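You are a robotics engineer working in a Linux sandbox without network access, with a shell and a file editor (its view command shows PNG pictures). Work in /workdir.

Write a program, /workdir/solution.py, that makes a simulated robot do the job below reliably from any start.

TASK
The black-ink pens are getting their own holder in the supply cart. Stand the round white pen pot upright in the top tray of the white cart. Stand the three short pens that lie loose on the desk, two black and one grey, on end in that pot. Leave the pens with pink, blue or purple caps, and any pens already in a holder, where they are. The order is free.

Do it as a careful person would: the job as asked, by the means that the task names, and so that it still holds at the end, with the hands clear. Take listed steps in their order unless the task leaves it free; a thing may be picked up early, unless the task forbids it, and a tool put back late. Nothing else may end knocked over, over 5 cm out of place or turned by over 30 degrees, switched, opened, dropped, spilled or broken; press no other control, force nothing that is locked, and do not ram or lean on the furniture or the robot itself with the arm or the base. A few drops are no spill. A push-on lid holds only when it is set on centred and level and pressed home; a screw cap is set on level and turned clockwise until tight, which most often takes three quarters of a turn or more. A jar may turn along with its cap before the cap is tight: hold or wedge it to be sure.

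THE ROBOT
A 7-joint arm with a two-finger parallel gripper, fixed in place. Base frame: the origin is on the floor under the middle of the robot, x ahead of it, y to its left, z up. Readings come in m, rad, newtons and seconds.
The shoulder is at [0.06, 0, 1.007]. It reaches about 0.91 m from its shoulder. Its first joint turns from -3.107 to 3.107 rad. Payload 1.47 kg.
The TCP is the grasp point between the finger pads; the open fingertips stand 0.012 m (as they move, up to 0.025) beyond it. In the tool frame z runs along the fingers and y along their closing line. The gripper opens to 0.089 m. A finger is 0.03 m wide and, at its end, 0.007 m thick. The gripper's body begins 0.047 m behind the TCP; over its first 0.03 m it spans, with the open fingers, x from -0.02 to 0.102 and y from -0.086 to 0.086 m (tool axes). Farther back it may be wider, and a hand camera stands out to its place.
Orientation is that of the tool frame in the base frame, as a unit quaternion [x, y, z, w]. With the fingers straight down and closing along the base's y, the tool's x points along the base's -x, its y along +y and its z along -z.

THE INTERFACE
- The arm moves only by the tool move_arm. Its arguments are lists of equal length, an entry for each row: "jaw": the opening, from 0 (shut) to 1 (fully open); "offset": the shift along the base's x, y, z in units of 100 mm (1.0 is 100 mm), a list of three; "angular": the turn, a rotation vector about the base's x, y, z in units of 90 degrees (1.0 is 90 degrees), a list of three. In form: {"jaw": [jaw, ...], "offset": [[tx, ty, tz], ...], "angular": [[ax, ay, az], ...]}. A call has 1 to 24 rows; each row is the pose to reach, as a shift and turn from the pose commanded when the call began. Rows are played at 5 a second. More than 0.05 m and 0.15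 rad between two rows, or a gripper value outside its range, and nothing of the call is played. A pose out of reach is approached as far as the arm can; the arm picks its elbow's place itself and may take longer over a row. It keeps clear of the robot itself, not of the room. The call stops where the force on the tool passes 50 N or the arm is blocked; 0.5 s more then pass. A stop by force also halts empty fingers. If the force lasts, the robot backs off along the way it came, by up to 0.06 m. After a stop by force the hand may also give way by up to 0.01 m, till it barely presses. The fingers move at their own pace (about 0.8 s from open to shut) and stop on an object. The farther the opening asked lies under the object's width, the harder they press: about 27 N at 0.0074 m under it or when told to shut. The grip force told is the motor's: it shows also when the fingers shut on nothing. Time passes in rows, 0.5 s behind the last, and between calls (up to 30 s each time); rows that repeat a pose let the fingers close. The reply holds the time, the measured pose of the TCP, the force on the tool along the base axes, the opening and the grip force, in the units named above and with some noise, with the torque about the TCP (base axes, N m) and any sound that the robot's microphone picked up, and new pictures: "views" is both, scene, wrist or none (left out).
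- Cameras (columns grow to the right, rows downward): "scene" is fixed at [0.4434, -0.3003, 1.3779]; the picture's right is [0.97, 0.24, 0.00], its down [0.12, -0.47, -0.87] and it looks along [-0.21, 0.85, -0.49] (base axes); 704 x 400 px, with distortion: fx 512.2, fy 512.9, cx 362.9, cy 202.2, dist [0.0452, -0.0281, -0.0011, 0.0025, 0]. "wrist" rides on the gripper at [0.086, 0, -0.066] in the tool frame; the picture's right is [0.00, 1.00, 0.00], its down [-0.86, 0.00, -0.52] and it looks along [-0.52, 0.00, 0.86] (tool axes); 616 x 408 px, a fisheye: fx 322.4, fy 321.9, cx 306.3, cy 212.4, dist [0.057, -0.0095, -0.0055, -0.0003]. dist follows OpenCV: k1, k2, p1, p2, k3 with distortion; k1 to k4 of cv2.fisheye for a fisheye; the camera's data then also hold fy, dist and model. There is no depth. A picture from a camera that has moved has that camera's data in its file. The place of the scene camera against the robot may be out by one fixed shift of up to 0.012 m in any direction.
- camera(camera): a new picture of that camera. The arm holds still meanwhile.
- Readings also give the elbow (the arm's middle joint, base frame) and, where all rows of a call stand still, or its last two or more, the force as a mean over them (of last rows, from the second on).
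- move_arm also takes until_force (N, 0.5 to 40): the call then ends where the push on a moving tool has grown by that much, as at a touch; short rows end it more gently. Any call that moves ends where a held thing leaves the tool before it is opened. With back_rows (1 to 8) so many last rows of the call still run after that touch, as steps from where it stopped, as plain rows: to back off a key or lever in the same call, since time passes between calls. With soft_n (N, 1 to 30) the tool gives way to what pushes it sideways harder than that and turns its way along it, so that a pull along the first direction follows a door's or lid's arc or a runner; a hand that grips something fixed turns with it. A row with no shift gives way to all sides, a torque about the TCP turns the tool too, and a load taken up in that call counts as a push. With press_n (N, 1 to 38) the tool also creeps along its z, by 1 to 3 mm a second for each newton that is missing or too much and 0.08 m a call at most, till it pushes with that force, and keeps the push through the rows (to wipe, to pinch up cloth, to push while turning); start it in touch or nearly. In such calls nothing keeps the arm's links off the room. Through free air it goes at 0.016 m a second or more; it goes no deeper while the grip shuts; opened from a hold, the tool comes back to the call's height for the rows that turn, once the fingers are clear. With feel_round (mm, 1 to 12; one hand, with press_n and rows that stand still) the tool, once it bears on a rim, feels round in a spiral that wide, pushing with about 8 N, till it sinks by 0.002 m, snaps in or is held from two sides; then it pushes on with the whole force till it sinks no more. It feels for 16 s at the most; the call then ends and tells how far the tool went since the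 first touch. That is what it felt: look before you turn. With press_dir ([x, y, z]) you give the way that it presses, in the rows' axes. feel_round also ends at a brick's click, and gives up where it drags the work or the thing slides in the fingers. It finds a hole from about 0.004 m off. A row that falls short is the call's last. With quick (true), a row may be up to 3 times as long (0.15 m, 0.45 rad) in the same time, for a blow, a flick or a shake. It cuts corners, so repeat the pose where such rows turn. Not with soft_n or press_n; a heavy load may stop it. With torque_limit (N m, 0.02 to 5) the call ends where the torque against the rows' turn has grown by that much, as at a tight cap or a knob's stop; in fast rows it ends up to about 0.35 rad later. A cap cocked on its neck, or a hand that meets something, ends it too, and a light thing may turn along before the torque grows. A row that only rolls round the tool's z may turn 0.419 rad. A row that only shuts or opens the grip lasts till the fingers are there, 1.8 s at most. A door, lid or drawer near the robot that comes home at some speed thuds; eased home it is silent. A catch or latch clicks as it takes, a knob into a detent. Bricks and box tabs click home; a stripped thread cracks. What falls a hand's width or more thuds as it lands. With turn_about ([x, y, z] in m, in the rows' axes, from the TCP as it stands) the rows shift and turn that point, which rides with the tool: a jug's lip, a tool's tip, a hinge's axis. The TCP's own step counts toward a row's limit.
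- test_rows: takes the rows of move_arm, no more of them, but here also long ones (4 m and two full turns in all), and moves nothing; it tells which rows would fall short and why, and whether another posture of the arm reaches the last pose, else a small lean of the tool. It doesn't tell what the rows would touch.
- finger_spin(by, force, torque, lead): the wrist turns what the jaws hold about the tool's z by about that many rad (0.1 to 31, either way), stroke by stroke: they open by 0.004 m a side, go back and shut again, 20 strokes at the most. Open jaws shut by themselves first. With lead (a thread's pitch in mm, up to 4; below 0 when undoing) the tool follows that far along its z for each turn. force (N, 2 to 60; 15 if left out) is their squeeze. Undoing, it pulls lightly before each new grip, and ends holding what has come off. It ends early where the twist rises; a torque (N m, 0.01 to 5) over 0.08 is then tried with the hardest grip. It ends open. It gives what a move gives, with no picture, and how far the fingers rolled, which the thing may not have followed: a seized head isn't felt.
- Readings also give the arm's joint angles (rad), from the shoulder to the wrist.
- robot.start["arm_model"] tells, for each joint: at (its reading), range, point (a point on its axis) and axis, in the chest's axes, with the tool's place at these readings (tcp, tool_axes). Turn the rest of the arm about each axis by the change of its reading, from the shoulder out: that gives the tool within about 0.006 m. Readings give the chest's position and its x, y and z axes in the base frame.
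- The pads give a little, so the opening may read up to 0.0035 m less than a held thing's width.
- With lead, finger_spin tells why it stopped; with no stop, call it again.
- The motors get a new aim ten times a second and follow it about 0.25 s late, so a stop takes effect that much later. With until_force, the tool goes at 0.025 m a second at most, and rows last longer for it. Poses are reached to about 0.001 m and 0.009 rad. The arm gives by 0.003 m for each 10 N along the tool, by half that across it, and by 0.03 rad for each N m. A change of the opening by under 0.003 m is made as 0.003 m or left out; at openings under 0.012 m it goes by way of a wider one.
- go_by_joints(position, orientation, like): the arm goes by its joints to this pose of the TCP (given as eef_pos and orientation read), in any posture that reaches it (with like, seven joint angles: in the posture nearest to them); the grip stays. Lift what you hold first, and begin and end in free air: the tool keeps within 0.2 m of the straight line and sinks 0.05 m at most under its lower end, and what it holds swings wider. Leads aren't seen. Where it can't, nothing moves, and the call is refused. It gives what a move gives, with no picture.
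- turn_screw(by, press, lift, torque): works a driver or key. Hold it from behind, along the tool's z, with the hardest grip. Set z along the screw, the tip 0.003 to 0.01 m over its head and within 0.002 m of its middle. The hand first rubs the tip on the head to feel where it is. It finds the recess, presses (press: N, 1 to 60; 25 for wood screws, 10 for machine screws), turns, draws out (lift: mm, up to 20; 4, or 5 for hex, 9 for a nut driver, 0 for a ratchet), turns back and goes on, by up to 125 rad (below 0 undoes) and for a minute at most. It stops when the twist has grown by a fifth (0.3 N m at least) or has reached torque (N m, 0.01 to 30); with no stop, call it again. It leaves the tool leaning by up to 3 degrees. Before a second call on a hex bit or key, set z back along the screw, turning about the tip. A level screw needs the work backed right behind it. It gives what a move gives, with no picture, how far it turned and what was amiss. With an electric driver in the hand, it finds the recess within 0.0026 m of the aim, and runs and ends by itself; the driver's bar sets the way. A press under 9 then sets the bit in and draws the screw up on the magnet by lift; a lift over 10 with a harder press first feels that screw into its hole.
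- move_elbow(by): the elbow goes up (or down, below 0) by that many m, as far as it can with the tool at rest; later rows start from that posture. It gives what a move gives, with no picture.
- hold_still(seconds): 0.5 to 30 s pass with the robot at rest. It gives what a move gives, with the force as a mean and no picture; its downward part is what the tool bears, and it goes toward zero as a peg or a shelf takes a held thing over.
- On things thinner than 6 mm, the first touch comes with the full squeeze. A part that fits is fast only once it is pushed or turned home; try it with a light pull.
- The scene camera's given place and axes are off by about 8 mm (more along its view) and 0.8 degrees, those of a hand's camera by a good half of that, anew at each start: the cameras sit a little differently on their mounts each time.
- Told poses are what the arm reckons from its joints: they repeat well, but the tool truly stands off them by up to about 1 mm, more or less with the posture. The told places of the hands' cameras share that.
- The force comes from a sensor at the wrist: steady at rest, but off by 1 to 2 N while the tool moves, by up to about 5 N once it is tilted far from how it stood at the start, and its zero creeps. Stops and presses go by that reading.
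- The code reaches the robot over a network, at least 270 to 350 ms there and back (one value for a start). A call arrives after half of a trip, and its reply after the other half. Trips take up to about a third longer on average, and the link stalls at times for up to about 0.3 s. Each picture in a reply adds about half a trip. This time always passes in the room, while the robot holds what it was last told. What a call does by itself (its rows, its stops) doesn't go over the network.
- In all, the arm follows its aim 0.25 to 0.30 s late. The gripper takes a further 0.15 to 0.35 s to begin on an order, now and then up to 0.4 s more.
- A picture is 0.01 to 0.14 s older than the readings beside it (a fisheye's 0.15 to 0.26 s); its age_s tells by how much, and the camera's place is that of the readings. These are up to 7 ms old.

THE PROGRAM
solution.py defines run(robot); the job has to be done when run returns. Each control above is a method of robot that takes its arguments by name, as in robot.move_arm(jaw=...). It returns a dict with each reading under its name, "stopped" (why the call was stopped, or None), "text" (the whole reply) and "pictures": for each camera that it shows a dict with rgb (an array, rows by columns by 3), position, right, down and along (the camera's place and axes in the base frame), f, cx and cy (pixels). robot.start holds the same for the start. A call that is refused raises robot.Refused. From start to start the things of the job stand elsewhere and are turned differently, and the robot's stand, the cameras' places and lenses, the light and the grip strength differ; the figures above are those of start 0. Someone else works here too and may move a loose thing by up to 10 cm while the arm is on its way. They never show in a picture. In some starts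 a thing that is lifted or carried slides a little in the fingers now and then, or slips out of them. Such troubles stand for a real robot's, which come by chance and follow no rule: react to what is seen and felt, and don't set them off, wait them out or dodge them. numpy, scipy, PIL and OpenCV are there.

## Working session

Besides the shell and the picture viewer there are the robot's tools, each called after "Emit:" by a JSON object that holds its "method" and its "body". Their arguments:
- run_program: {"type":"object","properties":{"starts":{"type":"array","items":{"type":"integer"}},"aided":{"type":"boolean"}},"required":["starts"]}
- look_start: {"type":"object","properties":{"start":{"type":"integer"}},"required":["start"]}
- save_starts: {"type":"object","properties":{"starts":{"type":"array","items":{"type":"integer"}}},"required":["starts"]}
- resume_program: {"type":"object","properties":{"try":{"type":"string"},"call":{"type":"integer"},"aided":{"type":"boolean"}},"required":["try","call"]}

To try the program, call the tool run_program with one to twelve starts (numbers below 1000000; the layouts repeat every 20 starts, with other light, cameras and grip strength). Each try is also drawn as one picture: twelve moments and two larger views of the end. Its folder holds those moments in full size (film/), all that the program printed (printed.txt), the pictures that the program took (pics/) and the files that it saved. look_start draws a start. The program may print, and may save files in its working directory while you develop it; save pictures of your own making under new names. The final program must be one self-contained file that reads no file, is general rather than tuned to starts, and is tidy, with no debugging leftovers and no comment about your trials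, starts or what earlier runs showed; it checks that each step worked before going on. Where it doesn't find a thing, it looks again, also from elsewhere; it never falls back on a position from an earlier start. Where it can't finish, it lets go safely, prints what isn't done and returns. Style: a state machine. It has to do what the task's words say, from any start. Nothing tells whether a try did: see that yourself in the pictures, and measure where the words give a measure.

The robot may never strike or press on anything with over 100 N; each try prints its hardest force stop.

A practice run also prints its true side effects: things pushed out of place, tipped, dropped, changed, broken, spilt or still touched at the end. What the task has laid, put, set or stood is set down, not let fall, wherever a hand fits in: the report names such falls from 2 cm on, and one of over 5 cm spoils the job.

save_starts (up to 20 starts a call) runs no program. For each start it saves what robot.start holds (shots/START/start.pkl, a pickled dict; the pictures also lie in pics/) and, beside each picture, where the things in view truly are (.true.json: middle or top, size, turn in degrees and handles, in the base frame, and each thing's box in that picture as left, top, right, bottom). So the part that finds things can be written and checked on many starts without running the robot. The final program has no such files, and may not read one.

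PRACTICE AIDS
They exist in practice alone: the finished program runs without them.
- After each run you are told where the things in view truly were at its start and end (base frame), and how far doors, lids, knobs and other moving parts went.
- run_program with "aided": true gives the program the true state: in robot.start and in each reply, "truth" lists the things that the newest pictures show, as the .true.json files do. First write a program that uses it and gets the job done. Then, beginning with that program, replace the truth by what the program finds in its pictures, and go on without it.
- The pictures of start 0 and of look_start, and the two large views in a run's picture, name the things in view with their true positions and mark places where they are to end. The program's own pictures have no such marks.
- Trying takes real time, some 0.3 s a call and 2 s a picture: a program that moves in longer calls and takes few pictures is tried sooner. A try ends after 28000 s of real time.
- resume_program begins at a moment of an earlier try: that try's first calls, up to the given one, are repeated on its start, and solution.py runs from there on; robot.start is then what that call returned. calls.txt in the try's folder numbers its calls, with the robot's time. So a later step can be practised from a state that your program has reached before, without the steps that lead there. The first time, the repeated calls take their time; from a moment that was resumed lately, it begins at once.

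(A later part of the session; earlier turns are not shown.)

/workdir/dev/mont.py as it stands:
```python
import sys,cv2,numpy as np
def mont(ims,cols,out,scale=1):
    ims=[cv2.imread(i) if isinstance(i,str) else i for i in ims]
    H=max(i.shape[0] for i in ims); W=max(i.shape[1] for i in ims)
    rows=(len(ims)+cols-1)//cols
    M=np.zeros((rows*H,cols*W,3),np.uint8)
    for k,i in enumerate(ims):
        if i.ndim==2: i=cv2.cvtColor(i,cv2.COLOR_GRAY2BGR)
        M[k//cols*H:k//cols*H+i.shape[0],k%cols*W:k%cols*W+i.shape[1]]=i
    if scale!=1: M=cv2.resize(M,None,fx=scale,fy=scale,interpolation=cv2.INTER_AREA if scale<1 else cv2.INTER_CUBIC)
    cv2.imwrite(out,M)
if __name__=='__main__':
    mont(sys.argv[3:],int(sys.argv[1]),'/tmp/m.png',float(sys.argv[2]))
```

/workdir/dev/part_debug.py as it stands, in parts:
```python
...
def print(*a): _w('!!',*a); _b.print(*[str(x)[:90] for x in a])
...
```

```bash
cd /workdir/dev; cat part_const.py part_vision.py
```

```text
"""Stand the white pen pot in the cart's top tray, then stand the three short pens in it.

Things are found with the wrist camera, in top-down maps of the planes they lie in.
A hand pose is a TCP position, a heading (the way the camera side faces) and a tilt
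(0 with the fingers straight down, positive when they point along the heading).
"""
from collections import Counter, namedtuple
from contextlib import suppress
from enum import Enum, auto
from itertools import product

import cv2
import numpy as np
from scipy import ndimage
from scipy.spatial.transform import Rotation

deg = np.radians
UP = np.array([0.0, 0.0, 1.0])
SHOULDER = np.array([0.06, 0.0, 1.007])

# The furniture and the things (m). Heights are confirmed by touch before they matter.
DESK_Z = 0.76
TRAY_FLOOR_Z = 0.692
TRAY_RIM_Z = 0.792
TRAY_HALF = np.array([0.208, 0.148])
TRAY_CORNER = 0.05
POT_RADIUS = 0.041
POT_HEIGHT = 0.098
POT_BASE = 0.006
PEN_RADIUS = 0.0055
PEN_LENGTH = 0.138
PEN_COUNT = 3

# How the things are handled.
FULL_OPENING = 0.089
PAD_CORNER = np.array([-0.015, 0.0, 0.0245])  # tool axes: what meets the desk in a tilted pinch
POT_JAW = 0.865                               # a moderate squeeze on the thin wall
PEN_GRIP = 0.018                              # from the pen's end
PEN_JAW = 0.28
PEN_LEAN = deg(17)                            # from upright, while it goes into the pot
PEN_LANES = (0.0, 0.016, -0.016)              # side by side across the pot
POT_CARRY_RIM_Z = 0.935                       # its base then clears the tray's rim, even after a slide
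SAFE_Z = 1.05
SAFE_RADIUS = 0.6                             # what the arm reaches at that height

Pose = namedtuple("Pose", "tcp heading tilt")
Tray = namedtuple("Tray", "centre angle score")
Space = namedtuple("Space", "spot room contents")  # in the tray
Pot = namedtuple("Pot", "rim score")
Pen = namedtuple("Pen", "centre angle")
Hold = namedtuple("Hold", "point slant tip")  # of a pen, in tool axes; slant from z toward x


# ---------------------------------------------------------------- geometry

def wrap(angle):
    return (angle + np.pi) % (2 * np.pi) - np.pi


def towards(angle):
    """The level unit vector(s) at this angle from the base's x."""
    return np.stack([np.cos(angle), np.sin(angle), np.zeros_like(angle)], -1)


def turn_z(angle):
    return Rotation.from_euler("z", angle).as_matrix()


def at_height(point, z):
    return np.array([point[0], point[1], z])


def gap(a, b):
    """Level distance between points."""
    return np.linalg.norm(np.subtract(a, b)[..., :2], axis=-1)


def azimuth(point):
    return np.arctan2(point[1] - SHOULDER[1], point[0] - SHOULDER[0])


def polar(angle, radius, z):
    return at_height(SHOULDER + radius * towards(angle), z)


def within(radius, point):
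    """The point, drawn in toward the shoulder if it lies farther out than radius."""
    return polar(azimuth(point), min(gap(point, SHOULDER), radius), point[2])


def ring(count):
    return towards(np.arange(count) * 2 * np.pi / count)


def steps(half, step):
    count = int(round(half / step))
    return np.arange(-count, count + 1) * step


def lattice(xs, ys, zs=(0.0,)):
    """All points with these coordinates, as an array [y, x, z, 3]."""
    return np.stack(np.meshgrid(xs, ys, zs), -1)


def sheet(xs, ys):
    return lattice(xs, ys)[:, :, 0]


def climb(score, start, stages):
    """Coarse-to-fine grid search in three numbers; a stage is (half widths, step sizes)."""
    best = np.array(start, float)
    for halves, sizes in stages:
        trials = best + lattice(*map(steps, halves, sizes)).reshape(-1, 3)
        scores = np.concatenate([score(batch) for batch in np.array_split(trials, len(trials) // 400 + 1)])
        best = trials[scores.argmax()]
    return best, scores.max()


def hand_frame(heading, tilt):
    ahead = towards(heading)
    x = np.cos(tilt) * ahead + np.sin(tilt) * UP
    z = np.sin(tilt) * ahead - np.cos(tilt) * UP
    return np.column_stack([x, np.cross(z, x), z])


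def slanted(slant):
    """The unit vector(s) in the tool's x-z plane at this angle from its z."""
    return np.stack([np.sin(slant), np.zeros_like(slant), np.cos(slant)], -1)


def placing(point, target, heading, tilt):
    """The pose that brings a point given in tool axes to the target."""
    return Pose(target - hand_frame(heading, tilt) @ point, heading, tilt)


def shifted(pose, offset):
    return pose._replace(tcp=pose.tcp + offset)


def in_tray(tray, point):
    return (abs((point - tray.centre) @ turn_z(tray.angle))[:2] < TRAY_HALF).all()


def low_route(rim, tray, space):
    """Where the carried pot's rim goes: up, then on the robot's side past what stands in the tray."""
    axes = turn_z(tray.angle)
    axes *= np.sign([(rim - tray.centre) @ axes[:, 0], (SHOULDER - tray.centre) @ axes[:, 1], 1])
    spot, contents = (space.spot - tray.centre) @ axes, (space.contents - tray.centre) @ axes
    lane = max([spot[1], *contents[contents[:, 0] > spot[0], 1] + POT_RADIUS + 0.015])
    corners = tray.centre + np.array([[TRAY_HALF[0] + 0.07, lane, 0], [spot[0], lane, 0]]) @ axes.T
    return [at_height(point, POT_CARRY_RIM_Z) for point in (rim, *corners, space.spot)]



# ---------------------------------------------------------------- vision

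class View:
    """A wrist picture with its camera and the tool's pose."""

    def __init__(self, picture, tcp, frame, mount_error):
        self.rgb = picture["rgb"].astype(np.float32)
        self.tcp, self.frame = tcp, frame
        self.told_origin, self.mount_error = np.array(picture["position"]), mount_error
        self.axes = np.array([picture["right"], picture["down"], picture["along"]])
        self.focal = np.array([picture["f"], picture["fy"]])
        self.middle = np.array([picture["cx"], picture["cy"]])
        self.lens = [*picture["dist"][::-1], 1.0]

    @property
    def origin(self):
        return self.told_origin + self.frame @ self.mount_error

    def sample(self, image, points):
        """The image's values where these base-frame points show; NaN outside the picture."""
        local = (points - self.origin) @ self.axes.T
        off_axis = np.maximum(np.hypot(local[..., 0], local[..., 1]), 1e-9)
        angle = np.minimum(np.arctan2(off_axis, local[..., 2]), 1.5)
        scale = angle * np.polyval(self.lens, angle ** 2) / off_axis
        pixels = (local[..., :2] * scale[..., None] * self.focal + self.middle).astype(np.float32)
        pixels = pixels.reshape(len(points), -1, 2)
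        values = cv2.remap(image, pixels[..., 0], pixels[..., 1], cv2.INTER_LINEAR,
                           borderMode=cv2.BORDER_CONSTANT, borderValue=(np.nan,) * 3)
        return values.reshape(points.shape[:-1] + image.shape[2:])

    def colour(self, blur=0.7):
        """Log colour, in which a change of light or colour cast is only an offset."""
        return np.log(cv2.GaussianBlur(self.rgb, (0, 0), blur) + 8)

    def grey(self):
        return self.colour(0.8).mean(2)

    def whiteness(self, blur=0.7):
        """The blue channel, where white stands out most from wood."""
        return np.ascontiguousarray(self.colour(blur)[..., 2])

    def footprint(self, z, cell):
        """A grid of points on the level plane z under the middle of the picture."""
        height = self.origin[2] - z
        centre = self.origin + self.axes[2] * height / max(-self.axes[2, 2], 0.7)
        span = steps(1.15 * height, cell)
        return sheet(span, span) + at_height(centre, z)


def workplace_bearing(picture):
    """Where the fixed camera looks, at the desk's height."""
    origin, along = np.array(picture["position"]), np.array(picture["along"])
    return azimuth(origin + along * (DESK_Z - origin[2]) / along[2])


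def match(field, cell, points, weights, angles):
    """Best score and turn of a template of weighted points at each cell of a map."""
    half = int(np.linalg.norm(points, axis=1).max() / cell) + 2
    best = np.full(field.shape, -np.inf, np.float32)
    turn = np.zeros(field.shape)
    for angle in angles:
        column, row, _ = (np.round(points @ turn_z(angle).T / cell).astype(int) + half).T
        kernel = np.zeros((2 * half + 1, 2 * half + 1), np.float32)
        np.add.at(kernel, (row, column), weights)
        score = cv2.filter2D(field, -1, kernel, borderType=cv2.BORDER_CONSTANT)
        turn[score > best] = angle
        best = np.maximum(best, score)
    return best, turn


def peaks(score, floor, spacing, count):
    rows, columns = np.nonzero((score == ndimage.maximum_filter(score, spacing)) & (score > floor))
    return sorted(zip(rows, columns), key=lambda cell: -score[cell])[:count]


def match_rim(view, z, cell, width, band, angles):
    """Scores a bright rim, given as inner, middle and outer outlines, all over the plane z."""
    grid = view.footprint(z, cell)
    around = view.whiteness(0.7 + width * view.focal[0] / (view.origin[2] - z))
    ridges = np.nan_to_num(np.tanh(view.sample(view.whiteness() - around, grid) / 0.08))
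    weights = np.repeat([-0.25, 0.5, -0.25], band.shape[1]) / band.shape[1]
    return (grid, *match(ridges, cell, band.reshape(-1, 3), weights, angles))


def rim_contrast(view, image, bands):
    """Per outline point, -1 to 1: how much brighter a rim is than both its sides."""
    inner, middle, outer = np.moveaxis(view.sample(image, bands), 1, 0)
    return np.nan_to_num(np.tanh((middle - inner) / 0.25) + np.tanh((middle - outer) / 0.25)) / 2


FINGER_EDGES = [  # from, to, outward: the outline of an open finger, in tool axes
    ((0.017, 0.0515, -0.0022), (0.017, 0.0515, 0.0068), (0, 1, 0)),
    ((0.017, 0.0474, 0.0098), (0.017, 0.0505, 0.0098), (1, 0, 0)),
    ((0.0122, 0.0444, 0.0102), (-0.0098, 0.0444, 0.0102), (0, -1, 0)),
    ((-0.0126, 0.0444, 0.0058), (-0.0126, 0.0444, -0.0222), (0, -1, 0)),
]


def mount_error(views):
    """How far the camera sits from where it is taken to be (tool axes), from the open fingers' outline.

    The fingers stay dark in every picture while the background changes, so they
    stand out in the brightest-of-all composite.
    """
    view = views[0]
    composite = np.max([other.grey() for other in views], 0)
    edge = np.concatenate([np.linspace(a, b, 8) for a, b, _ in FINGER_EDGES])
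    outward = 0.0004 * np.repeat([normal for _, _, normal in FINGER_EDGES], 8, 0)
    sides = np.stack([edge + outward, edge - outward])
    sides = np.concatenate([sides, sides * [1, -1, 1]], 1)

    def score(errors):
        points = (sides - errors[:, None, None]) @ view.frame.T + view.tcp
        outside, inside = np.moveaxis(view.sample(composite, points), 1, 0)
        return np.nan_to_num(outside - inside).mean(1)

    return climb(score, np.zeros(3), [((0.015, 0.015, 0.024), [0.0015] * 3),
                                      ([0.003] * 3, [0.0005] * 3), ([0.0006] * 3, [0.0002] * 3)])[0]


POT_BAND = np.array([0.0366, 0.0395, 0.0424])[:, None, None] * ring(64)


def fit_pot(view, guess):
    """The pot whose rim's centre is near a guess, and at its height."""
    image = view.whiteness(0.6)
    return Pot(*climb(lambda centres: rim_contrast(view, image, centres[:, None, None] + POT_BAND).mean(1), guess,
                      [((0.006, 0.006, 0), [0.001] * 3), ((0.0015, 0.0015, 0), [0.0003] * 3)]))


def rim_drop(view, rim):
    """How far under its place the held pot's rim shows. A rim that is out of the picture has not sunk."""
    image = view.whiteness(0.6)
    facing = POT_BAND[:, ring(64) @ view.frame[:, 0] > -0.4]
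    seen, score = climb(lambda centres: rim_contrast(view, image, centres[:, None, None] + facing).mean(1),
                        rim - 0.02 * UP, [((0.002, 0.002, 0.026), [0.001] * 3)])
    return rim[2] - seen[2] if score > 0.33 else 0.0


def pot_candidates(view, floor_z):
    grid, score, _ = match_rim(view, floor_z + POT_HEIGHT, 0.0015, 0.003, POT_BAND, [0.0])
    return [fit_pot(view, grid[cell]) for cell in peaks(score, 0.05, 9, 5)]


def best_of(finds, least):
    return max((find for find in finds if find and find.score > least),
               key=lambda find: find.score, default=None)


def hollow_against_wood(view, rim):
    """Whether a rim encloses something darker and less yellow than what lies round it."""
    radii = np.array([0.01, 0.02, 0.03, 0.055, 0.06, 0.07])[:, None, None]
    colours = np.nan_to_num(view.sample(view.colour(), rim + radii * ring(24)))
    red, green, blue = np.subtract(*np.median(colours.reshape(2, -1, 3), 1))
    return blue - red > 0.08 and red + green + blue < 0


def find_pot_on_desk(view, least=0.4):
    return best_of([pot for pot in pot_candidates(view, DESK_Z) if hollow_against_wood(view, pot.rim)], least)


def find_pot_in_tray(view, tray):
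    return best_of([pot for pot in pot_candidates(view, TRAY_FLOOR_Z) if in_tray(tray, pot.rim)], 0.35)


def count_pens_in_pot(view, rim):
    """Pens that stand in the pot lean on its rim; each hides its own width of it."""
    radii = np.array([0.0388, 0.0395, 0.0402])[:, None, None]
    white = np.nan_to_num(view.sample(view.whiteness(0.5), rim + radii * ring(240))).max(0)
    hidden = (ndimage.grey_closing(white, 61, mode="wrap") - white > 0.33).astype(int)
    hidden = ndimage.grey_opening(ndimage.grey_closing(hidden, 9, mode="wrap"), 7, mode="wrap")
    return int(hidden.mean() * np.pi * radii.mean() / PEN_RADIUS + 0.3)


def tray_outline(margin):
    """Points round the tray's rim, moved outward by margin, in the tray's axes."""
    box = TRAY_HALF - TRAY_CORNER
    points = []
    for quarter, corner in enumerate(box * [[1, 1], [-1, 1], [-1, -1], [1, -1]]):
        arc = towards((quarter + np.linspace(0, 1, 7)) * np.pi / 2)
        points.extend([*corner, 0] + (TRAY_CORNER + margin) * arc)
        side = towards((quarter + 2) * np.pi / 2)
        points.extend(points[-1] + np.arange(0.01, 2 * box[quarter % 2], 0.01)[:, None] * side)
    return np.array(points)


TRAY_BAND = np.array([tray_outline(margin) for margin in (-0.01, 0.0, 0.01)])
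TRAY_EDGE = np.array([tray_outline(margin) for margin in (-0.004, 0.011)])


def find_tray(view, least=0.36):
    """The tray shows as a bright rim with white just inside it and mostly no white outside."""
    grid, score, turn = match_rim(view, TRAY_RIM_Z, 0.004, 0.01, TRAY_BAND, deg(np.arange(0, 180, 3)))
    image = view.whiteness(1.0)
    white = np.clip((image - np.percentile(image, 85) + 1.1) / 0.4, 0, 1)

    def fit(poses):
        lines = np.array([np.vstack([TRAY_BAND, TRAY_EDGE]) @ turn_z(a).T + [x, y, TRAY_RIM_Z] for x, y, a in poses])
        inside, outside = np.moveaxis(view.sample(white, lines[:, 3:]), 1, 0)
        ridge, edge = rim_contrast(view, image, lines[:, :3]).mean(1), np.nan_to_num(inside - outside).mean(1)
        return np.minimum(ridge, (ridge + edge) / 2)

    fits = [climb(fit, [*grid[cell][:2], turn[cell]], [((0.009, 0.009, 0.03), (0.003, 0.003, 0.015))])
            for cell in peaks(score, 0.0, 5, 10)]
    return best_of([Tray(at_height(pose, TRAY_RIM_Z), pose[2], fitness) for pose, fitness in fits], least)


def free_space(view, tray):
    """The point of the tray's floor farthest from walls and contents, that distance, and what bulky things cover."""
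    cell = 0.004
    grid = sheet(*(steps(half - 0.02, cell) for half in TRAY_HALF)) @ turn_z(tray.angle).T
    grid += at_height(tray.centre, TRAY_FLOOR_Z)
    white = ndimage.grey_closing(np.nan_to_num(view.sample(view.colour().min(2), grid)), 5)
    bare = ndimage.binary_opening(white > np.percentile(white, 70) - 0.7, iterations=2)
    taken = ndimage.binary_opening(~bare, iterations=2)
    room = ndimage.distance_transform_edt(np.pad(~taken, 1))[1:-1, 1:-1] * cell
    bulky = ndimage.binary_opening(taken, np.ones((9, 9)))
    return Space(grid[room > room.max() - cell].mean(0), room.max(), grid[bulky])


def pen_likeness(contrast):
    """0 to 1 from log colour against the wood: pens are darker and less yellow, shadows only darker."""
    return np.clip((contrast[..., 2] - contrast[..., 0] - 0.12 * contrast.mean(-1)) / 0.22, 0, 1)


def measure_pen(view, centre, angle):
    """Straightens a strip along a candidate; gives the Pen if it is a short, neutral, dark one."""
    along, across = steps(0.11, 0.001), steps(0.016, 0.0005)
    image = view.colour(0.5)
    core, flanks, middle = abs(across) < 0.003, abs(across) > 0.011, abs(along) < 0.055
    for _ in range(3):
        strip = view.sample(image, centre + sheet(along, across) @ turn_z(angle).T)
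        if np.isnan(strip[:, abs(along) < 0.075]).any():
            return None
        ground = np.median(strip[flanks][:, middle], (0, 1))
        contrast = np.nan_to_num(strip - ground)
        weight = pen_likeness(contrast)[:, middle] ** 2 * (abs(across) < 0.009)[:, None] + 1e-6
        slope, offset = np.polyfit(along[middle], across @ weight / weight.sum(0), 1)
        profile = ndimage.median_filter(pen_likeness(contrast[core].mean(0)), 5)
        runs, _ = ndimage.label(profile > 0.5 * np.median(profile[middle]))
        body = runs == np.bincount(runs[middle]).argmax()
        first, last = along[body][[0, -1]]
        centre = centre + turn_z(angle) @ [(first + last) / 2, offset, 0]
        angle += np.arctan(slope)
    if abs(last - first - PEN_LENGTH) > 0.017:
        return None
    colour = ndimage.uniform_filter1d(contrast[core].mean(0), 9, axis=0)
    tint = abs(colour @ [1, -2, 1])
    neutral = np.median(colour[middle] @ [-1, 0, 1]) < 0.5 and tint[middle].max() < 0.21
    dark = np.median(profile[middle]) > 0.6 and np.median(colour[middle]) < 0.15
    no_coloured_cap = tint[abs(abs(along) - (last - first) / 2 - 0.012) < 0.003].max() < 0.2
    on_wood = ground[0] > max(ground[2] - 0.05, np.percentile(image[..., 0], 75) - 0.6)
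    return Pen(centre, angle) if neutral and dark and no_coloured_cap and on_wood else None


def find_pens(view):
    """The short black and grey pens that lie on the desk in full view."""
    cell = max(0.0015, (view.origin[2] - DESK_Z) / 160)
    grid = view.footprint(DESK_Z + PEN_RADIUS, cell)
    top = np.nan_to_num(view.sample(view.rgb, grid)).astype(np.uint8)
    contrast = np.log((cv2.GaussianBlur(top, (3, 3), 0) + 8.0) / (cv2.medianBlur(top, int(0.025 / cell) * 2 + 1) + 8.0))
    body = sheet(steps(0.066, cell), steps(0.002, cell)).reshape(-1, 3)
    flanks = sheet(steps(0.066, cell), [-0.011, 0.011]).reshape(-1, 3)
    ends = sheet([-0.08, -0.076, 0.076, 0.08], [0.0]).reshape(-1, 3)
    weights = np.concatenate([np.full(len(part), share / len(part))
                              for part, share in ((body, 1.0), (flanks, -0.8), (ends, -0.3))])
    score, turn = match(pen_likeness(contrast).astype(np.float32), cell, np.vstack([body, flanks, ends]),
                        weights, deg(np.arange(0, 180, 4)))
    pens = []
    for spot in peaks(score, 0.25, 7, 16):
        pen = measure_pen(view, grid[spot], turn[spot])
        if pen and all(gap(pen.centre, other.centre) > 0.008 for other in pens):
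            pens.append(pen)
    return pens


def lettering(view, image, hold, changes):
    """Normalised prints of a held pen's upper side, were it turned, slid and skewed by these changes."""
    turn, slide, skew = np.transpose(changes)
    along = np.arange(0.01, PEN_LENGTH - PEN_GRIP, 0.001) + slide[:, None]
    start = hold.point + 0.9 * PEN_RADIUS * slanted(hold.slant + turn + np.pi / 2)
    way = slanted(hold.slant + turn) + skew[:, None] * [0, 1, 0]
    line = start[:, None] + along[..., None] * way[:, None]
    points = line[:, :, None] + sheet([0.0], steps(0.003, 0.001))[:, 0]
    prints = np.nan_to_num(view.sample(image, points @ view.frame.T + view.tcp))
    prints = (prints - ndimage.uniform_filter1d(prints, 15, axis=1)).reshape(len(changes), -1)
    return prints / (np.linalg.norm(prints, axis=1, keepdims=True) + 1e-6)


def track_pen(view, first_view, first_hold):
    """How a pen sits in the fingers now, from its lettering as seen when it was taken; None if unclear."""
    known = lettering(first_view, first_view.grey(), first_hold, np.zeros((1, 3)))[0]
    image = view.grey()
    (turn, slide, skew), score = climb(
        lambda changes: lettering(view, image, first_hold, changes) @ known, [-0.45, 0.0, 0.0],
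        [((0.7, 0.018, 0.03), (0.02, 0.001, 0.015)), ((0.03, 0.002, 0.015), (0.005, 0.0005, 0.005))])
    slant = first_hold.slant + turn
    tip = first_hold.point + (PEN_LENGTH - PEN_GRIP + slide) * (slanted(slant) + [0, skew, 0])
    return Hold(first_hold.point, slant, tip) if score > 0.45 else None
```

```bash
cd /workdir/dev; cat part_arm.py part_job.py; cat part_debug.py; cat build.sh; cat showlog.py
```

```text
# ---------------------------------------------------------------- the arm

class Halt(Exception):
    """A step went wrong in a way that calls for a fresh look."""


class Impossible(Exception):
    """The job cannot be finished."""


class Kinematics:
    """Joint angles with the elbow up, from the arm's model."""

    def __init__(self, start):
        model, chest = start["arm_model"], np.array(start["chest position"])
        self.rest = np.array(model["at"])
        self.limits = np.array(model["range"]).T
        self.points = np.array(model["point"]) + chest
        self.axes = np.array(model["axis"])
        self.tcp = np.array(model["tcp"]) + chest
        self.frame = Rotation.from_quat(start["orientation"]).as_matrix()

    def forward(self, joints):
        turn, shift, points, axes = np.eye(3), np.zeros(3), [], []
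        for point, axis, angle in zip(self.points, self.axes, joints - self.rest):
            points.append(turn @ point + shift)
            axes.append(turn @ axis)
            step = cv2.Rodrigues(axis * angle)[0]
            turn, shift = turn @ step, shift + turn @ (point - step @ point)
        tcp = turn @ self.tcp + shift
        return tcp, turn @ self.frame, np.cross(axes, tcp - np.array(points)).T, np.transpose(axes)

    def solve(self, pose, joints):
        goal = hand_frame(pose.heading, pose.tilt)
        for _ in range(60):
            tcp, frame, linear, angular = self.forward(joints)
            error = np.r_[pose.tcp - tcp, 0.3 * cv2.Rodrigues(goal @ frame.T)[0].ravel(), -0.1 * joints[2]]
            if np.linalg.norm(error) < 5e-4:
                return joints
            jacobian = np.vstack([linear, 0.3 * angular, 0.1 * np.eye(7)[2]])
            step = np.linalg.solve(jacobian.T @ jacobian + 1e-4 * np.eye(7), jacobian.T @ error)
            joints = joints + step * min(1, 0.4 / abs(step).max())
        return None

    def posture(self, pose):
        bearing = azimuth(pose.tcp)
        easy = Pose(polar(bearing, np.clip(gap(pose.tcp, SHOULDER), 0.5, 0.6), pose.tcp[2]), pose.heading, 0.0)
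        joints = self.solve(easy, np.array([bearing, 0.4, 0, 1.6, 0, 1.2, wrap(bearing - pose.heading)]))
        return None if joints is None else self.solve(pose, joints)

    def reaches(self, *poses, elbow_bend=0.4):
        """Whether all these poses leave the elbow bent and the joints in range."""
        return all(joints is not None and joints[3] > elbow_bend
                   and (joints > self.limits[0] + 0.1).all() and (joints < self.limits[1] - 0.1).all()
                   for joints in map(self.posture, poses))


class Arm:
    """Moves that raise Halt where they do not arrive; guarded ones tell whether they touched."""

    def __init__(self, robot):
        self.robot = robot
        self.kinematics = Kinematics(robot.start)
        self.mount_error = np.zeros(3)  # shared with every View
        self.jaw = 1.0
        self.held = None  # the radius of the thing that the fingers were shut on
        self.note(robot.start)

    def note(self, reading):
        self.reading = reading
        self.tcp = np.array(reading["eef_pos"])
        self.frame = Rotation.from_quat(reading["orientation"]).as_matrix()

    @property
    def pose(self):
        heading = np.arctan2(self.frame[1, 1], self.frame[0, 1]) + np.pi / 2
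        return Pose(self.tcp, heading, np.arctan2(self.frame[2, 0], -self.frame[2, 2]))

    def holds(self, radius):
        return self.held == radius and abs(self.reading["opening"] - 2 * radius) < 0.0035

    def play(self, rows, **options):
        for first in range(0, len(rows), 24):
            part = rows[first:first + 24]
            turns = [Rotation.from_matrix(frame @ self.frame.T).as_rotvec() for _, frame in part]
            self.note(self.robot.move_arm(
                jaw=[self.jaw] * len(part), offset=[((tcp - self.tcp) * 10).tolist() for tcp, _ in part],
                angular=(np.array(turns) / deg(90)).tolist(), **options))
            stop = self.reading["stopped"]
            if stop and "until_force" in options:
                return True
            if stop or np.linalg.norm(self.tcp - part[-1][0]) > 0.008:
                raise Halt(stop or "the arm fell short of its aim")
        return False

    def sweep(self, goals, step, encode, decode, **options):
        """Moves through the goals, evenly in the coordinates that encode gives, in rows at most step long."""
        rows = []
        for leg in zip([self.pose, *goals], goals):
            ends = np.array([[*encode(tcp), wrap(heading - azimuth(tcp)) + azimuth(tcp), tilt]
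                             for tcp, heading, tilt in leg])
            trace = np.array([decode(*place[:3]) for place in np.linspace(*ends, 21)])
            length = 20 * np.linalg.norm(np.diff(trace, axis=0), axis=1).max()
            count = int(max(length / step, np.linalg.norm(ends[1, 3:] - ends[0, 3:]) / 0.11)) + 1
            rows += [(decode(*place[:3]), hand_frame(*place[3:])) for place in np.linspace(*ends, count + 1)[1:]]
        return self.play(rows + rows[-1:], **options)

    def lines(self, goals, step=0.03, **options):
        return self.sweep(goals, step, tuple, lambda *tcp: np.array(tcp), **options)

    def line(self, goal, step=0.03, **options):
        return self.lines([goal], step, **options)

    def swing(self, goal):
        """Goes round the shoulder."""
        self.sweep([goal], 0.035, lambda tcp: (azimuth(tcp), gap(tcp, SHOULDER), tcp[2]), polar)

    def shift(self, offset, step=0.03, **options):
        return self.line(shifted(self.pose, offset), step, **options)

    def rise(self):
        """Goes straight up until clear of the things, then on to the safe height."""
        if self.tcp[2] < 0.9:
            with suppress(Halt):  # at full stretch the arm gets only part of the way
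                self.shift((0.92 - self.tcp[2]) * UP, 0.02)
        if self.tcp[2] < SAFE_Z - 0.01:
            self.line(self.pose._replace(tcp=within(SAFE_RADIUS, at_height(self.tcp, SAFE_Z))))

    def feel(self, contact, force, creep):
        """Goes toward a pose at which a touch is due, the last of the way in rows of creep."""
        return (self.line(shifted(contact, 0.008 * UP), 0.005, until_force=force)
                or self.line(shifted(contact, -0.008 * UP), creep, until_force=force))

    def by_joints(self, goal):
        joints = self.kinematics.posture(goal)
        if joints is None:
            return False
        orientation = Rotation.from_matrix(hand_frame(goal.heading, goal.tilt)).as_quat()
        try:
            self.note(self.robot.go_by_joints(
                position=goal.tcp.tolist(), orientation=orientation.tolist(), like=joints.tolist()))
        except self.robot.Refused:
            return False
        if self.reading["stopped"]:
            raise Halt(self.reading["stopped"])
        return True

    def travel(self, goal):
        """Goes through free air, by the joints where it can, so that the elbow ends up."""
        between = (azimuth(self.tcp) + azimuth(goal.tcp)) / 2
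        halfway = Pose(polar(between, SAFE_RADIUS, SAFE_Z), between, deg(30))
        if not (self.by_joints(goal) or self.by_joints(halfway) and self.by_joints(goal)):
            self.swing(goal)

    def grip(self, jaw, held=None):
        self.jaw, self.held = jaw, held
        self.play([(self.tcp, self.frame)] * 3)

    def take(self, radius, jaw):
        self.grip(jaw, radius)
        return self.holds(radius)

    def look(self):
        self.play([(self.tcp, self.frame)], views="wrist")
        return View(self.reading["pictures"]["wrist"], self.tcp, self.frame, self.mount_error)


# ---------------------------------------------------------------- the job

class State(Enum):
    SURVEY = auto()
    FIND_TRAY = auto()
    FIND_POT = auto()
    GRASP_POT = auto()
    LIFT_POT = auto()
    CARRY_POT = auto()
    CHECK_POT = auto()
    FIND_PEN = auto()
    GRASP_PEN = auto()
    CARRY_PEN = auto()
    AIM_PEN = auto()
    INSERT_PEN = auto()
    CHECK_PENS = auto()
    PUT_BACK = auto()
    RECOVER = auto()
    DONE = auto()


MOST_VISITS = 14
WIDEST_BEARING = deg(110)              # farther round, the robot is in its own way
SURVEY_VANTAGE = (0.5, 1.15, deg(42))  # radius, height and tilt of the hand
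TRAY_VANTAGES = [(0.5, 1.1, deg(35)), (0.56, 1.12, deg(30))]
POT_VANTAGES = [(0.6, 1.1, deg(42)), (0.5, 1.1, deg(28))]
PEN_VANTAGES = [(0.55, 1.05, deg(35)), (0.66, 1.05, deg(45)), (0.45, 1.05, deg(25))]


class Job:
    """Each state is the method of its name, which returns the next state."""

    def __init__(self, robot):
        self.arm = Arm(robot)
        self.views = []            # taken with open fingers; they calibrate the camera
        self.tray_bearing = self.pot_bearing = self.pen_bearing = workplace_bearing(robot.start["pictures"]["scene"])
        self.tray = self.space = self.pot = self.pen = None
        self.taken_at = None       # the pose in which the thing in the hand was grasped
        self.rim_in_hand = None
        self.first_view = self.first_hold = self.hold = None
        self.pot_placed = False
        self.pens_released = 0     # over the pot
        self.pens_standing = 0     # seen in it
        self.setbacks = 0          # with the thing that is next

    def run(self):
        state, visits = State.SURVEY, Counter()
        while state is not State.DONE:
            visits[state] += 1
            if visits[state] > MOST_VISITS:
                raise Impossible(f"the step {state.name} keeps failing")
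            try:
                state = getattr(self, state.name.lower())()
            except (Halt, self.arm.robot.Refused) as trouble:
                print(f"{state.name}: {trouble}")
                state = State.RECOVER

    # ---- looking

    def look_from(self, bearing, vantage):
        radius, z, tilt = vantage
        bearing = np.clip(bearing, -WIDEST_BEARING, WIDEST_BEARING)
        self.arm.travel(Pose(polar(bearing, radius, z), bearing, tilt))
        self.views.append(self.arm.look())
        return self.views[-1]

    def search(self, what, find, bearing, vantages):
        """Looks along a bearing, then to both sides of it, then the same from elsewhere."""
        self.arm.rise()
        for turns in ([0, -25, 25], [50, -50]):
            for vantage in vantages:
                for turn in deg(turns):
                    found = find(self.look_from(bearing + turn, vantage))
                    if found:
                        return found
        raise Impossible(f"{what} was not found")

    def calibrate(self):
        self.arm.mount_error += mount_error(self.views)

    def survey(self):
        for turn in deg([-25, 0, 25]):
            self.look_from(self.tray_bearing + turn, SURVEY_VANTAGE)
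        self.calibrate()
        tray = best_of([find_tray(view, 0.0) for view in self.views], 0.25)
        pot = best_of([find_pot_on_desk(view, 0.0) for view in self.views], 0.25)
        if tray:
            self.tray_bearing = azimuth(tray.centre)
        if pot:
            self.pot_bearing = azimuth(pot.rim)
        return State.FIND_TRAY

    def find_tray(self):
        self.tray = self.search("the cart's top tray", find_tray, self.tray_bearing, TRAY_VANTAGES)
        self.tray_bearing = azimuth(self.tray.centre)
        if abs(wrap(self.tray_bearing - azimuth(self.arm.tcp))) > deg(10):
            return State.FIND_TRAY
        self.space = free_space(self.views[-1], self.tray)
        if self.space.room < POT_RADIUS + 0.02:
            raise Impossible("the tray has no room for the pot")
        return State.FIND_POT

    # ---- the pot

    def see_pot(self, view):
        return best_of([find_pot_on_desk(view), find_pot_in_tray(view, self.tray)], 0.4)

    def find_pot(self):
        self.pot = self.search("the pot, standing upright,", self.see_pot, self.pot_bearing, POT_VANTAGES)
        self.pot_bearing = azimuth(self.pot.rim)
        if in_tray(self.tray, self.pot.rim):
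            return State.CHECK_POT
        self.pen_bearing = self.pot_bearing
        self.calibrate()
        return State.GRASP_POT

    @staticmethod
    def round_pot(rim, tilt):
        """The pose with the pads as far down the pot's sides as the palm allows."""
        heading, depth = azimuth(rim), min(0.036, 0.041 * np.cos(tilt) ** 2)
        return Pose(rim - depth * UP + 0.009 * np.sin(tilt) * towards(heading), heading, tilt)

    def pot_tilt(self):
        """The most upright tilt of the hand at which the arm can take, lift and carry the pot."""
        rims = [self.pot.rim, *low_route(self.pot.rim, self.tray, self.space)]
        for tilt in deg(np.arange(0, 61, 4)):
            if self.arm.kinematics.reaches(*(self.round_pot(rim, tilt) for rim in rims), elbow_bend=0.55):
                break
        return tilt

    @staticmethod
    def standoff(grasp):
        return shifted(grasp, 0.02 * UP - 0.06 * hand_frame(grasp.heading, grasp.tilt)[:, 2])

    def grasp_pot(self):
        arm, aimed = self.arm, self.pot.rim
        arm.line(self.standoff(self.round_pot(aimed, max(self.pot_tilt(), deg(24)))))
        self.pot = find_pot_on_desk(arm.look())
        if not self.pot:
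            return State.FIND_POT
        if gap(self.pot.rim, aimed) > 0.012:
            return State.GRASP_POT
        grasp = self.round_pot(self.pot.rim, self.pot_tilt())
        arm.line(self.standoff(grasp))
        arm.line(grasp, 0.005, until_force=4)
        if arm.tcp[2] > grasp.tcp[2] + 0.006 or not arm.take(POT_RADIUS, POT_JAW):
            self.release_pot()
            return State.GRASP_POT
        self.taken_at, self.rim_in_hand = arm.pose, (self.pot.rim - arm.tcp) @ arm.frame
        return State.LIFT_POT

    def lift_pot(self):
        self.arm.shift((POT_CARRY_RIM_Z - self.pot.rim[2]) * UP, 0.012)
        view = self.arm.look()
        if not self.arm.holds(POT_RADIUS):
            raise Halt("the pot is no longer in the fingers")
        if rim_drop(view, view.tcp + view.frame @ self.rim_in_hand) > 0.012 and self.setbacks < 4:
            print("The pot slid in the fingers; taking it anew.")
            self.setbacks += 1
            return State.PUT_BACK
        return State.CARRY_POT

    def carry_pot(self):
        route = low_route(self.pot.rim, self.tray, self.space)
        self.arm.lines([self.round_pot(rim, self.taken_at.tilt) for rim in route[1:]])
        self.set_pot_down(TRAY_FLOOR_Z)
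        return State.CHECK_POT

    def set_pot_down(self, floor_z):
        """Lowers the pot until it stands, and only then lets go."""
        arm = self.arm
        height = (arm.tcp + arm.frame @ self.rim_in_hand)[2] - POT_HEIGHT - floor_z
        contact = shifted(arm.pose, -height * UP)
        if height > 0.06:
            arm.line(shifted(contact, 0.055 * UP), 0.02)
        for _ in range(4):  # a pot that has slid touches early; a second touch there confirms it
            before = arm.tcp[2]
            if not (arm.feel(contact, 3, 0.002) and arm.holds(POT_RADIUS)):
                break
            if arm.tcp[2] < contact.tcp[2] + 0.008 or arm.tcp[2] > before - 0.003:
                return self.release_pot()
        raise Halt("the pot found no floor where one should be")

    def release_pot(self):
        self.arm.grip(1)
        self.arm.line(self.standoff(self.arm.pose), 0.015)

    def check_pot(self):
        self.pot = find_pot_in_tray(self.arm.look(), self.tray)
        if not self.pot:
            self.pot = self.search("the pot, standing in the tray,", lambda view: find_pot_in_tray(view, self.tray),
                                   azimuth(self.space.spot), TRAY_VANTAGES)
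        self.pot_placed, self.setbacks = True, 0
        return State.FIND_PEN

    # ---- the pens

    def find_pen(self):
        pens = self.search("a pen", find_pens, self.pen_bearing, PEN_VANTAGES)
        pens.sort(key=lambda pen: gap(pen.centre, SHOULDER))
        self.pen = pens.pop(self.setbacks % len(pens))
        self.pen_bearing = azimuth(np.mean([pen.centre for pen in pens or [self.pen]], 0))
        return State.GRASP_PEN

    def pen_grasp(self):
        """A pinch at one end, tilted along the pen; a little askew only where reach demands it."""
        centre, angle = self.pen
        ways = sorted([angle, angle + np.pi], key=lambda way: abs(wrap(way - azimuth(centre))))
        for skew, tilt, way in product(deg([0, 12, -12, 24, -24]), deg([45, 55]), ways):
            pinch = at_height(centre, DESK_Z) - (PEN_LENGTH / 2 - PEN_GRIP) * towards(way)
            grasp = placing(PAD_CORNER, pinch, way + skew, tilt)
            if (abs(wrap(grasp.heading - azimuth(grasp.tcp))) < deg(110)
                    and self.arm.kinematics.reaches(grasp, shifted(grasp, 0.14 * UP))):
                return grasp
        raise Impossible("a pen lies out of reach")

    def grasp_pen(self):
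        arm, aimed = self.arm, self.pen_grasp()
        arm.travel(shifted(aimed, 0.13 * UP))
        arm.line(shifted(aimed, 0.05 * UP - 0.01 * towards(aimed.heading)))
        pens = find_pens(arm.look())
        if not pens:
            self.pen_bearing = azimuth(self.pen.centre)
            return State.FIND_PEN
        self.pen = min(pens, key=lambda pen: gap(pen.centre, self.pen.centre))
        grasp = self.pen_grasp()
        if gap(grasp.tcp, aimed.tcp) > 0.02 or abs(wrap(grasp.heading - aimed.heading)) > deg(15):
            arm.shift(0.08 * UP)
            return State.GRASP_PEN
        arm.grip(PEN_JAW)
        arm.line(shifted(grasp, 0.02 * UP), 0.015)
        if not arm.feel(grasp, 3, 0.001) or arm.tcp[2] > grasp.tcp[2] + 0.006:
            raise Halt("the fingers did not meet the desk beside the pen")
        arm.shift(0.0008 * UP)
        if not arm.take(PEN_RADIUS, 0):
            raise Halt("the fingers did not close on the pen")
        self.taken_at, self.first_view = arm.pose, arm.look()
        point, slant = PAD_CORNER + 0.0045 * UP @ arm.frame, deg(90) - grasp.tilt
        self.hold = self.first_hold = Hold(point, slant, point + (PEN_LENGTH - PEN_GRIP) * slanted(slant))
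        return State.CARRY_PEN

    def confirm_pen(self):
        if not self.arm.holds(PEN_RADIUS):
            raise Halt("the pen is no longer in the fingers")

    def watch_pen(self):
        """Takes a picture and follows the pen's seat in the fingers."""
        view = self.arm.look()
        self.confirm_pen()
        self.hold = track_pen(view, self.first_view, self.first_hold) or self.hold
        return view

    @staticmethod
    def high_over(point, heading, tilt=deg(5)):
        """A high pose with the fingers down, in which a pen hangs clear of everything."""
        return Pose(polar(azimuth(point), SAFE_RADIUS, SAFE_Z), heading, tilt)

    def pot_heading(self):
        """Over the pot the camera faces the tray's free end, and more toward the robot for reach."""
        side = np.sign(wrap(azimuth(self.space.spot) - azimuth(self.tray.centre)))
        return azimuth(self.pot.rim) + side * deg(np.interp(gap(self.pot.rim, SHOULDER), [0.66, 0.76], [100, 130]))

    def carry_pen(self):
        arm = self.arm
        if gap(arm.tcp, self.taken_at.tcp) < 0.02:
            arm.shift(max(self.taken_at.tcp[2] + 0.12 - arm.tcp[2], 0) * UP, 0.012)
            self.confirm_pen()
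        arm.swing(self.high_over(arm.tcp, arm.pose.heading))
        self.confirm_pen()
        arm.swing(self.high_over(self.pot.rim, self.pot_heading(), deg(-10)))
        self.confirm_pen()
        return State.AIM_PEN

    def pen_pose(self, ahead, height):
        """The pose with the pen's tip in its lane, this far toward the camera side and over the rim."""
        heading, tilt = self.pot_heading(), min(PEN_LEAN - self.hold.slant, deg(5))
        lane = PEN_LANES[(self.pens_standing + self.setbacks) % len(PEN_LANES)]
        tip = self.pot.rim + turn_z(heading) @ [ahead, -lane, height]
        return placing(self.hold.tip, tip, heading, tilt)

    def aim_pen(self):
        arm = self.arm
        arm.line(Pose(within(0.64, self.pot.rim + 0.19 * UP), self.pot_heading(), deg(-10)))
        pot = find_pot_in_tray(self.watch_pen(), self.tray)
        if not pot:
            arm.line(self.high_over(self.space.spot, self.pot_heading(), deg(15)))
            pot = find_pot_in_tray(self.watch_pen(), self.tray)
        if not pot:
            raise Impossible("the pot no longer stands in the tray")
        moved, self.pot = gap(pot.rim, self.pot.rim), pot
        if self.hold.slant < deg(-15):
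            print("The pen has swung too far in the fingers; taking it anew.")
            return State.PUT_BACK
        return State.AIM_PEN if moved > 0.02 else State.INSERT_PEN

    def insert_pen(self):
        arm = self.arm
        arm.line(self.pen_pose(0.003, 0.025), 0.015)
        self.watch_pen()
        entry = self.pen_pose(0.003, 0.012)
        arm.line(entry, 0.008)
        seated = self.pen_pose(0.015, POT_BASE - POT_HEIGHT)
        arm.feel(seated, 2.5, 0.0015)
        self.confirm_pen()
        if arm.tcp[2] > seated.tcp[2] + (0.02 if self.setbacks < 2 else 0.05):
            print("The pen met something on its way into the pot; trying beside it.")
            self.setbacks += 1
            arm.line(shifted(entry, 0.02 * UP), 0.012)
            return State.AIM_PEN
        arm.grip(0.3)
        self.pens_released += 1
        arm.shift(0.08 * UP, 0.02)
        arm.grip(1)
        return State.CHECK_PENS

    def check_pens(self):
        """Counts the pens in the pot, from other sides too while one seems to be missing."""
        counts = []
        for turn in deg([0, 30, -30]):
            heading = self.pot_heading() + turn
            above = within(0.66, self.pot.rim + 0.13 * UP + 0.02 * towards(heading))
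            self.arm.line(Pose(above, heading, deg(5)), 0.02)
            view = self.arm.look()
            pot = find_pot_in_tray(view, self.tray)
            if pot:
                self.pot = pot
                counts.append(count_pens_in_pot(view, pot.rim))
                if counts[-1] >= self.pens_released:
                    self.setbacks = 0
                    break
        self.arm.rise()
        if not counts:
            self.pot_placed = False
            return State.CHECK_POT
        self.pens_standing = min(max(counts), self.pens_released)
        return State.DONE if self.pens_standing == PEN_COUNT else State.FIND_PEN

    # ---- when something goes wrong

    def put_back(self):
        """Sets what the hand holds down where it was taken."""
        arm, place = self.arm, self.taken_at
        if gap(arm.tcp, place.tcp) > 0.02:
            arm.rise()
            tilt = place.tilt if arm.holds(POT_RADIUS) else deg(5)
            arm.swing(self.high_over(place.tcp, place.heading, tilt))
        if arm.holds(POT_RADIUS):
            arm.line(shifted(place, (POT_CARRY_RIM_Z - self.pot.rim[2]) * UP))
            self.set_pot_down(DESK_Z)
            return State.GRASP_POT
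        arm.swing(shifted(place, 0.14 * UP))
        arm.feel(place, 3, 0.0015)
        arm.grip(PEN_JAW)
        return State.RECOVER

    def recover(self):
        """Gets clear of everything, and goes on by what the hand holds."""
        arm = self.arm
        arm.look()
        if arm.holds(POT_RADIUS) or arm.holds(PEN_RADIUS):
            self.setbacks += 1
            return State.PUT_BACK
        arm.grip(min((arm.reading["opening"] + 0.01) / FULL_OPENING, 1))  # frees whatever is pinched
        arm.rise()
        arm.grip(1)
        if self.space is None:
            return State.FIND_TRAY
        if not self.pot_placed:
            self.pot_bearing = azimuth(arm.tcp)
            return State.FIND_POT
        if in_tray(self.tray, arm.tcp):
            return State.CHECK_PENS
        self.setbacks += 1
        self.pen_bearing = azimuth(arm.tcp)
        return State.FIND_PEN

    def give_up(self, reason):
        arm = self.arm
        with suppress(Halt, arm.robot.Refused):
            if arm.holds(POT_RADIUS) or arm.holds(PEN_RADIUS):
                self.put_back()
        with suppress(Halt, arm.robot.Refused):
            arm.rise()
        print(f"Not finished: {reason}.")
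        if not self.pot_placed:
            print("The pot does not stand in the tray.")
        print(f"{PEN_COUNT - self.pens_standing} of the {PEN_COUNT} pens do not stand in the pot.")


def run(robot):
    job = Job(robot)
    try:
        job.run()
    except Impossible as reason:
        job.give_up(reason)
    else:
        print("The pot stands in the top tray with the three pens in it.")


# ======== DEV ONLY
import pickle as _pk, builtins as _b, traceback as _tb
_LOG=[]; _OUT=open('out.txt','w'); _ST=['']
def _w(*a): _OUT.write(' '.join(map(str,a))+'\n'); _OUT.flush()
def print(*a): _w('!!',*a); _b.print(*[str(x)[:90] for x in a])
np.set_printoptions(precision=4,suppress=True,linewidth=200)
_note=Arm.note
def _note2(self,L):
    _note(self,L)
    _w('  ',L['t'],self.tcp,np.degrees(self.pose[1:]).round(0),'F',L['force'],'op',L['opening'],L['grip_force'],np.round(L['joint angles'],2),str(L.get('stopped') or '')[:70],L.get('heard','') or '')
    if 'wrist' in (L.get('pictures') or {}):
        _LOG.append(dict(tag=_ST[0],pic=L['pictures']['wrist'],truth=L.get('truth',[]),err=self.mount_error.copy(),read={k:v for k,v in L.items() if k not in('truth','pictures')}))
        for x in L.get('truth',[]):
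            if x['name'] in('pen pot','drawing pen','fineliner'):
                rel=(np.array(x['centre'])-self.tcp)@self.frame
                if np.linalg.norm(rel)<0.2: _w('      see',len(_LOG)-1,x['name'],x['centre'],x['yaw'],x['tilt'],'tool',(rel*1000).round(1))
Arm.note=_note2
def _wrap_state(name):
    f=getattr(Job,name)
    def g(self):
        _ST[0]=name; _w('STATE',name); return f(self)
    setattr(Job,name,g)
for _s in State:
    if _s is not State.DONE: _wrap_state(_s.name.lower())
def _wrap_fn(name):
    f=globals()[name]
    def g(*a,**k):
        r=f(*a,**k); _w('    >',name,len(_LOG)-1,str(r).replace('array','').replace('np.float64','').replace('np.float32','')); return r
    globals()[name]=g
for _n in 'find_tray find_pot_on_desk find_pot_in_tray find_pens track_pen count_pens_in_pot low_route rim_drop mount_error'.split(): _wrap_fn(_n)
_bj=Arm.by_joints
def _bj2(self,g):
    r=_bj(self,g)
    if not r: _w('!! by_joints refused',g,self.kinematics.posture(g))
    return r
Arm.by_joints=_bj2
_run=run
def run(robot):
    _g=robot.go_by_joints
    def g(**k):
        try: return _g(**k)
        except robot.Refused as e: _w('!! refusal:',e); raise
    robot.go_by_joints=g
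    try: _run(robot)
    except Exception: _w(_tb.format_exc()); raise
    finally: _pk.dump(_LOG,open('log.pkl','wb'))
#!/bin/bash
cd /workdir/dev
cat part_const.py part_vision.py part_arm.py part_job.py > final.py
if [ "$1" = dev ]; then cat final.py part_debug.py > ../solution.py; else cp final.py ../solution.py; fi
python -m pyflakes final.py 2>/dev/null; python -c "import ast;ast.parse(open('/workdir/solution.py').read())"; awk 'length>120{print FILENAME": "FNR" too long"}' final.py; wc -l final.py
import sys,pickle,cv2
sys.path.insert(0,'/workdir/dev')
from mont import mont
d,cols,sc=sys.argv[1],int(sys.argv[2]),float(sys.argv[3])
ims=[]
L=pickle.load(open(f'/workdir/runs/{d}/log.pkl','rb'))
for a in sys.argv[4:]:
    if '/' in a:
        d,a=a.split('/'); L=pickle.load(open(f'/workdir/runs/{d}/log.pkl','rb'))
    t,_,k=a.partition(':')
    c=[L[int(t)]] if t.lstrip('-').isdigit() else [e for e in L if e['tag']==t]
    for e in (c if k=='' else [c[int(k)]]):
        im=e['pic']['rgb'][...,::-1].copy(); cv2.putText(im,a+' '+e['tag'],(5,15),0,0.5,(0,255,0),1); ims.append(im)
mont(ims,cols,'/tmp/m.png',sc)
```

```bash
cd /workdir/dev; python showlog.py 023_start79 2 1.0 3 5 8 9; python - <<'E'
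import pickle
L=pickle.load(open('/workdir/runs/023_start79/log.pkl','rb'))
print([(i,e['tag']) for i,e in enumerate(L[:12])])
E
cat t17.py | head -30
```

```text
[(0, ''), (1, 'survey'), (2, 'survey'), (3, 'survey'), (4, 'find_tray'), (5, 'find_pot'), (6, 'find_pot'), (7, 'find_pot'), (8, 'find_pot'), (9, 'grasp_pot'), (10, 'find_pot'), (11, 'find_pot')]
import pickle,glob,sys,numpy as np,cv2
from final import *
from mont import mont
ims=[]
for d in sorted(glob.glob('/workdir/runs/019_*')+glob.glob('/workdir/runs/021_*')):
    L=pickle.load(open(d+'/log.pkl','rb'))
    c=[e for e in L if e['tag']=='find_tray']
    e=c[-1]; r=e['read']
    v=View(e['pic'],np.array(r['eef_pos']),Rotation.from_quat(r['orientation']).as_matrix(),L[-1]['err'])
    tray=find_tray(v)
    if not tray: continue
    cell=0.004
    grid = sheet(*(steps(half - 0.02, cell) for half in TRAY_HALF)) @ turn_z(tray.angle).T
    grid += at_height(tray.centre, TRAY_FLOOR_Z)
    white = ndimage.grey_closing(np.nan_to_num(v.sample(v.colour().min(2), grid)), 5)
    bare = ndimage.binary_opening(white > np.percentile(white, 70) - 0.7, iterations=2)
    taken = ndimage.binary_opening(~bare, iterations=2)
    top=np.nan_to_num(v.sample(v.rgb,grid)).astype(np.uint8)[...,::-1].copy()
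    edge=taken&~ndimage.binary_erosion(taken); top[edge]=(0,255,0)
    top=cv2.resize(top[::-1],None,fx=3,fy=3,interpolation=cv2.INTER_NEAREST)
    cv2.putText(top,d.split('start')[1],(5,15),0,0.5,(0,0,255),1); ims.append(top)
mont(ims,5,'/tmp/m.png',1.0)
```

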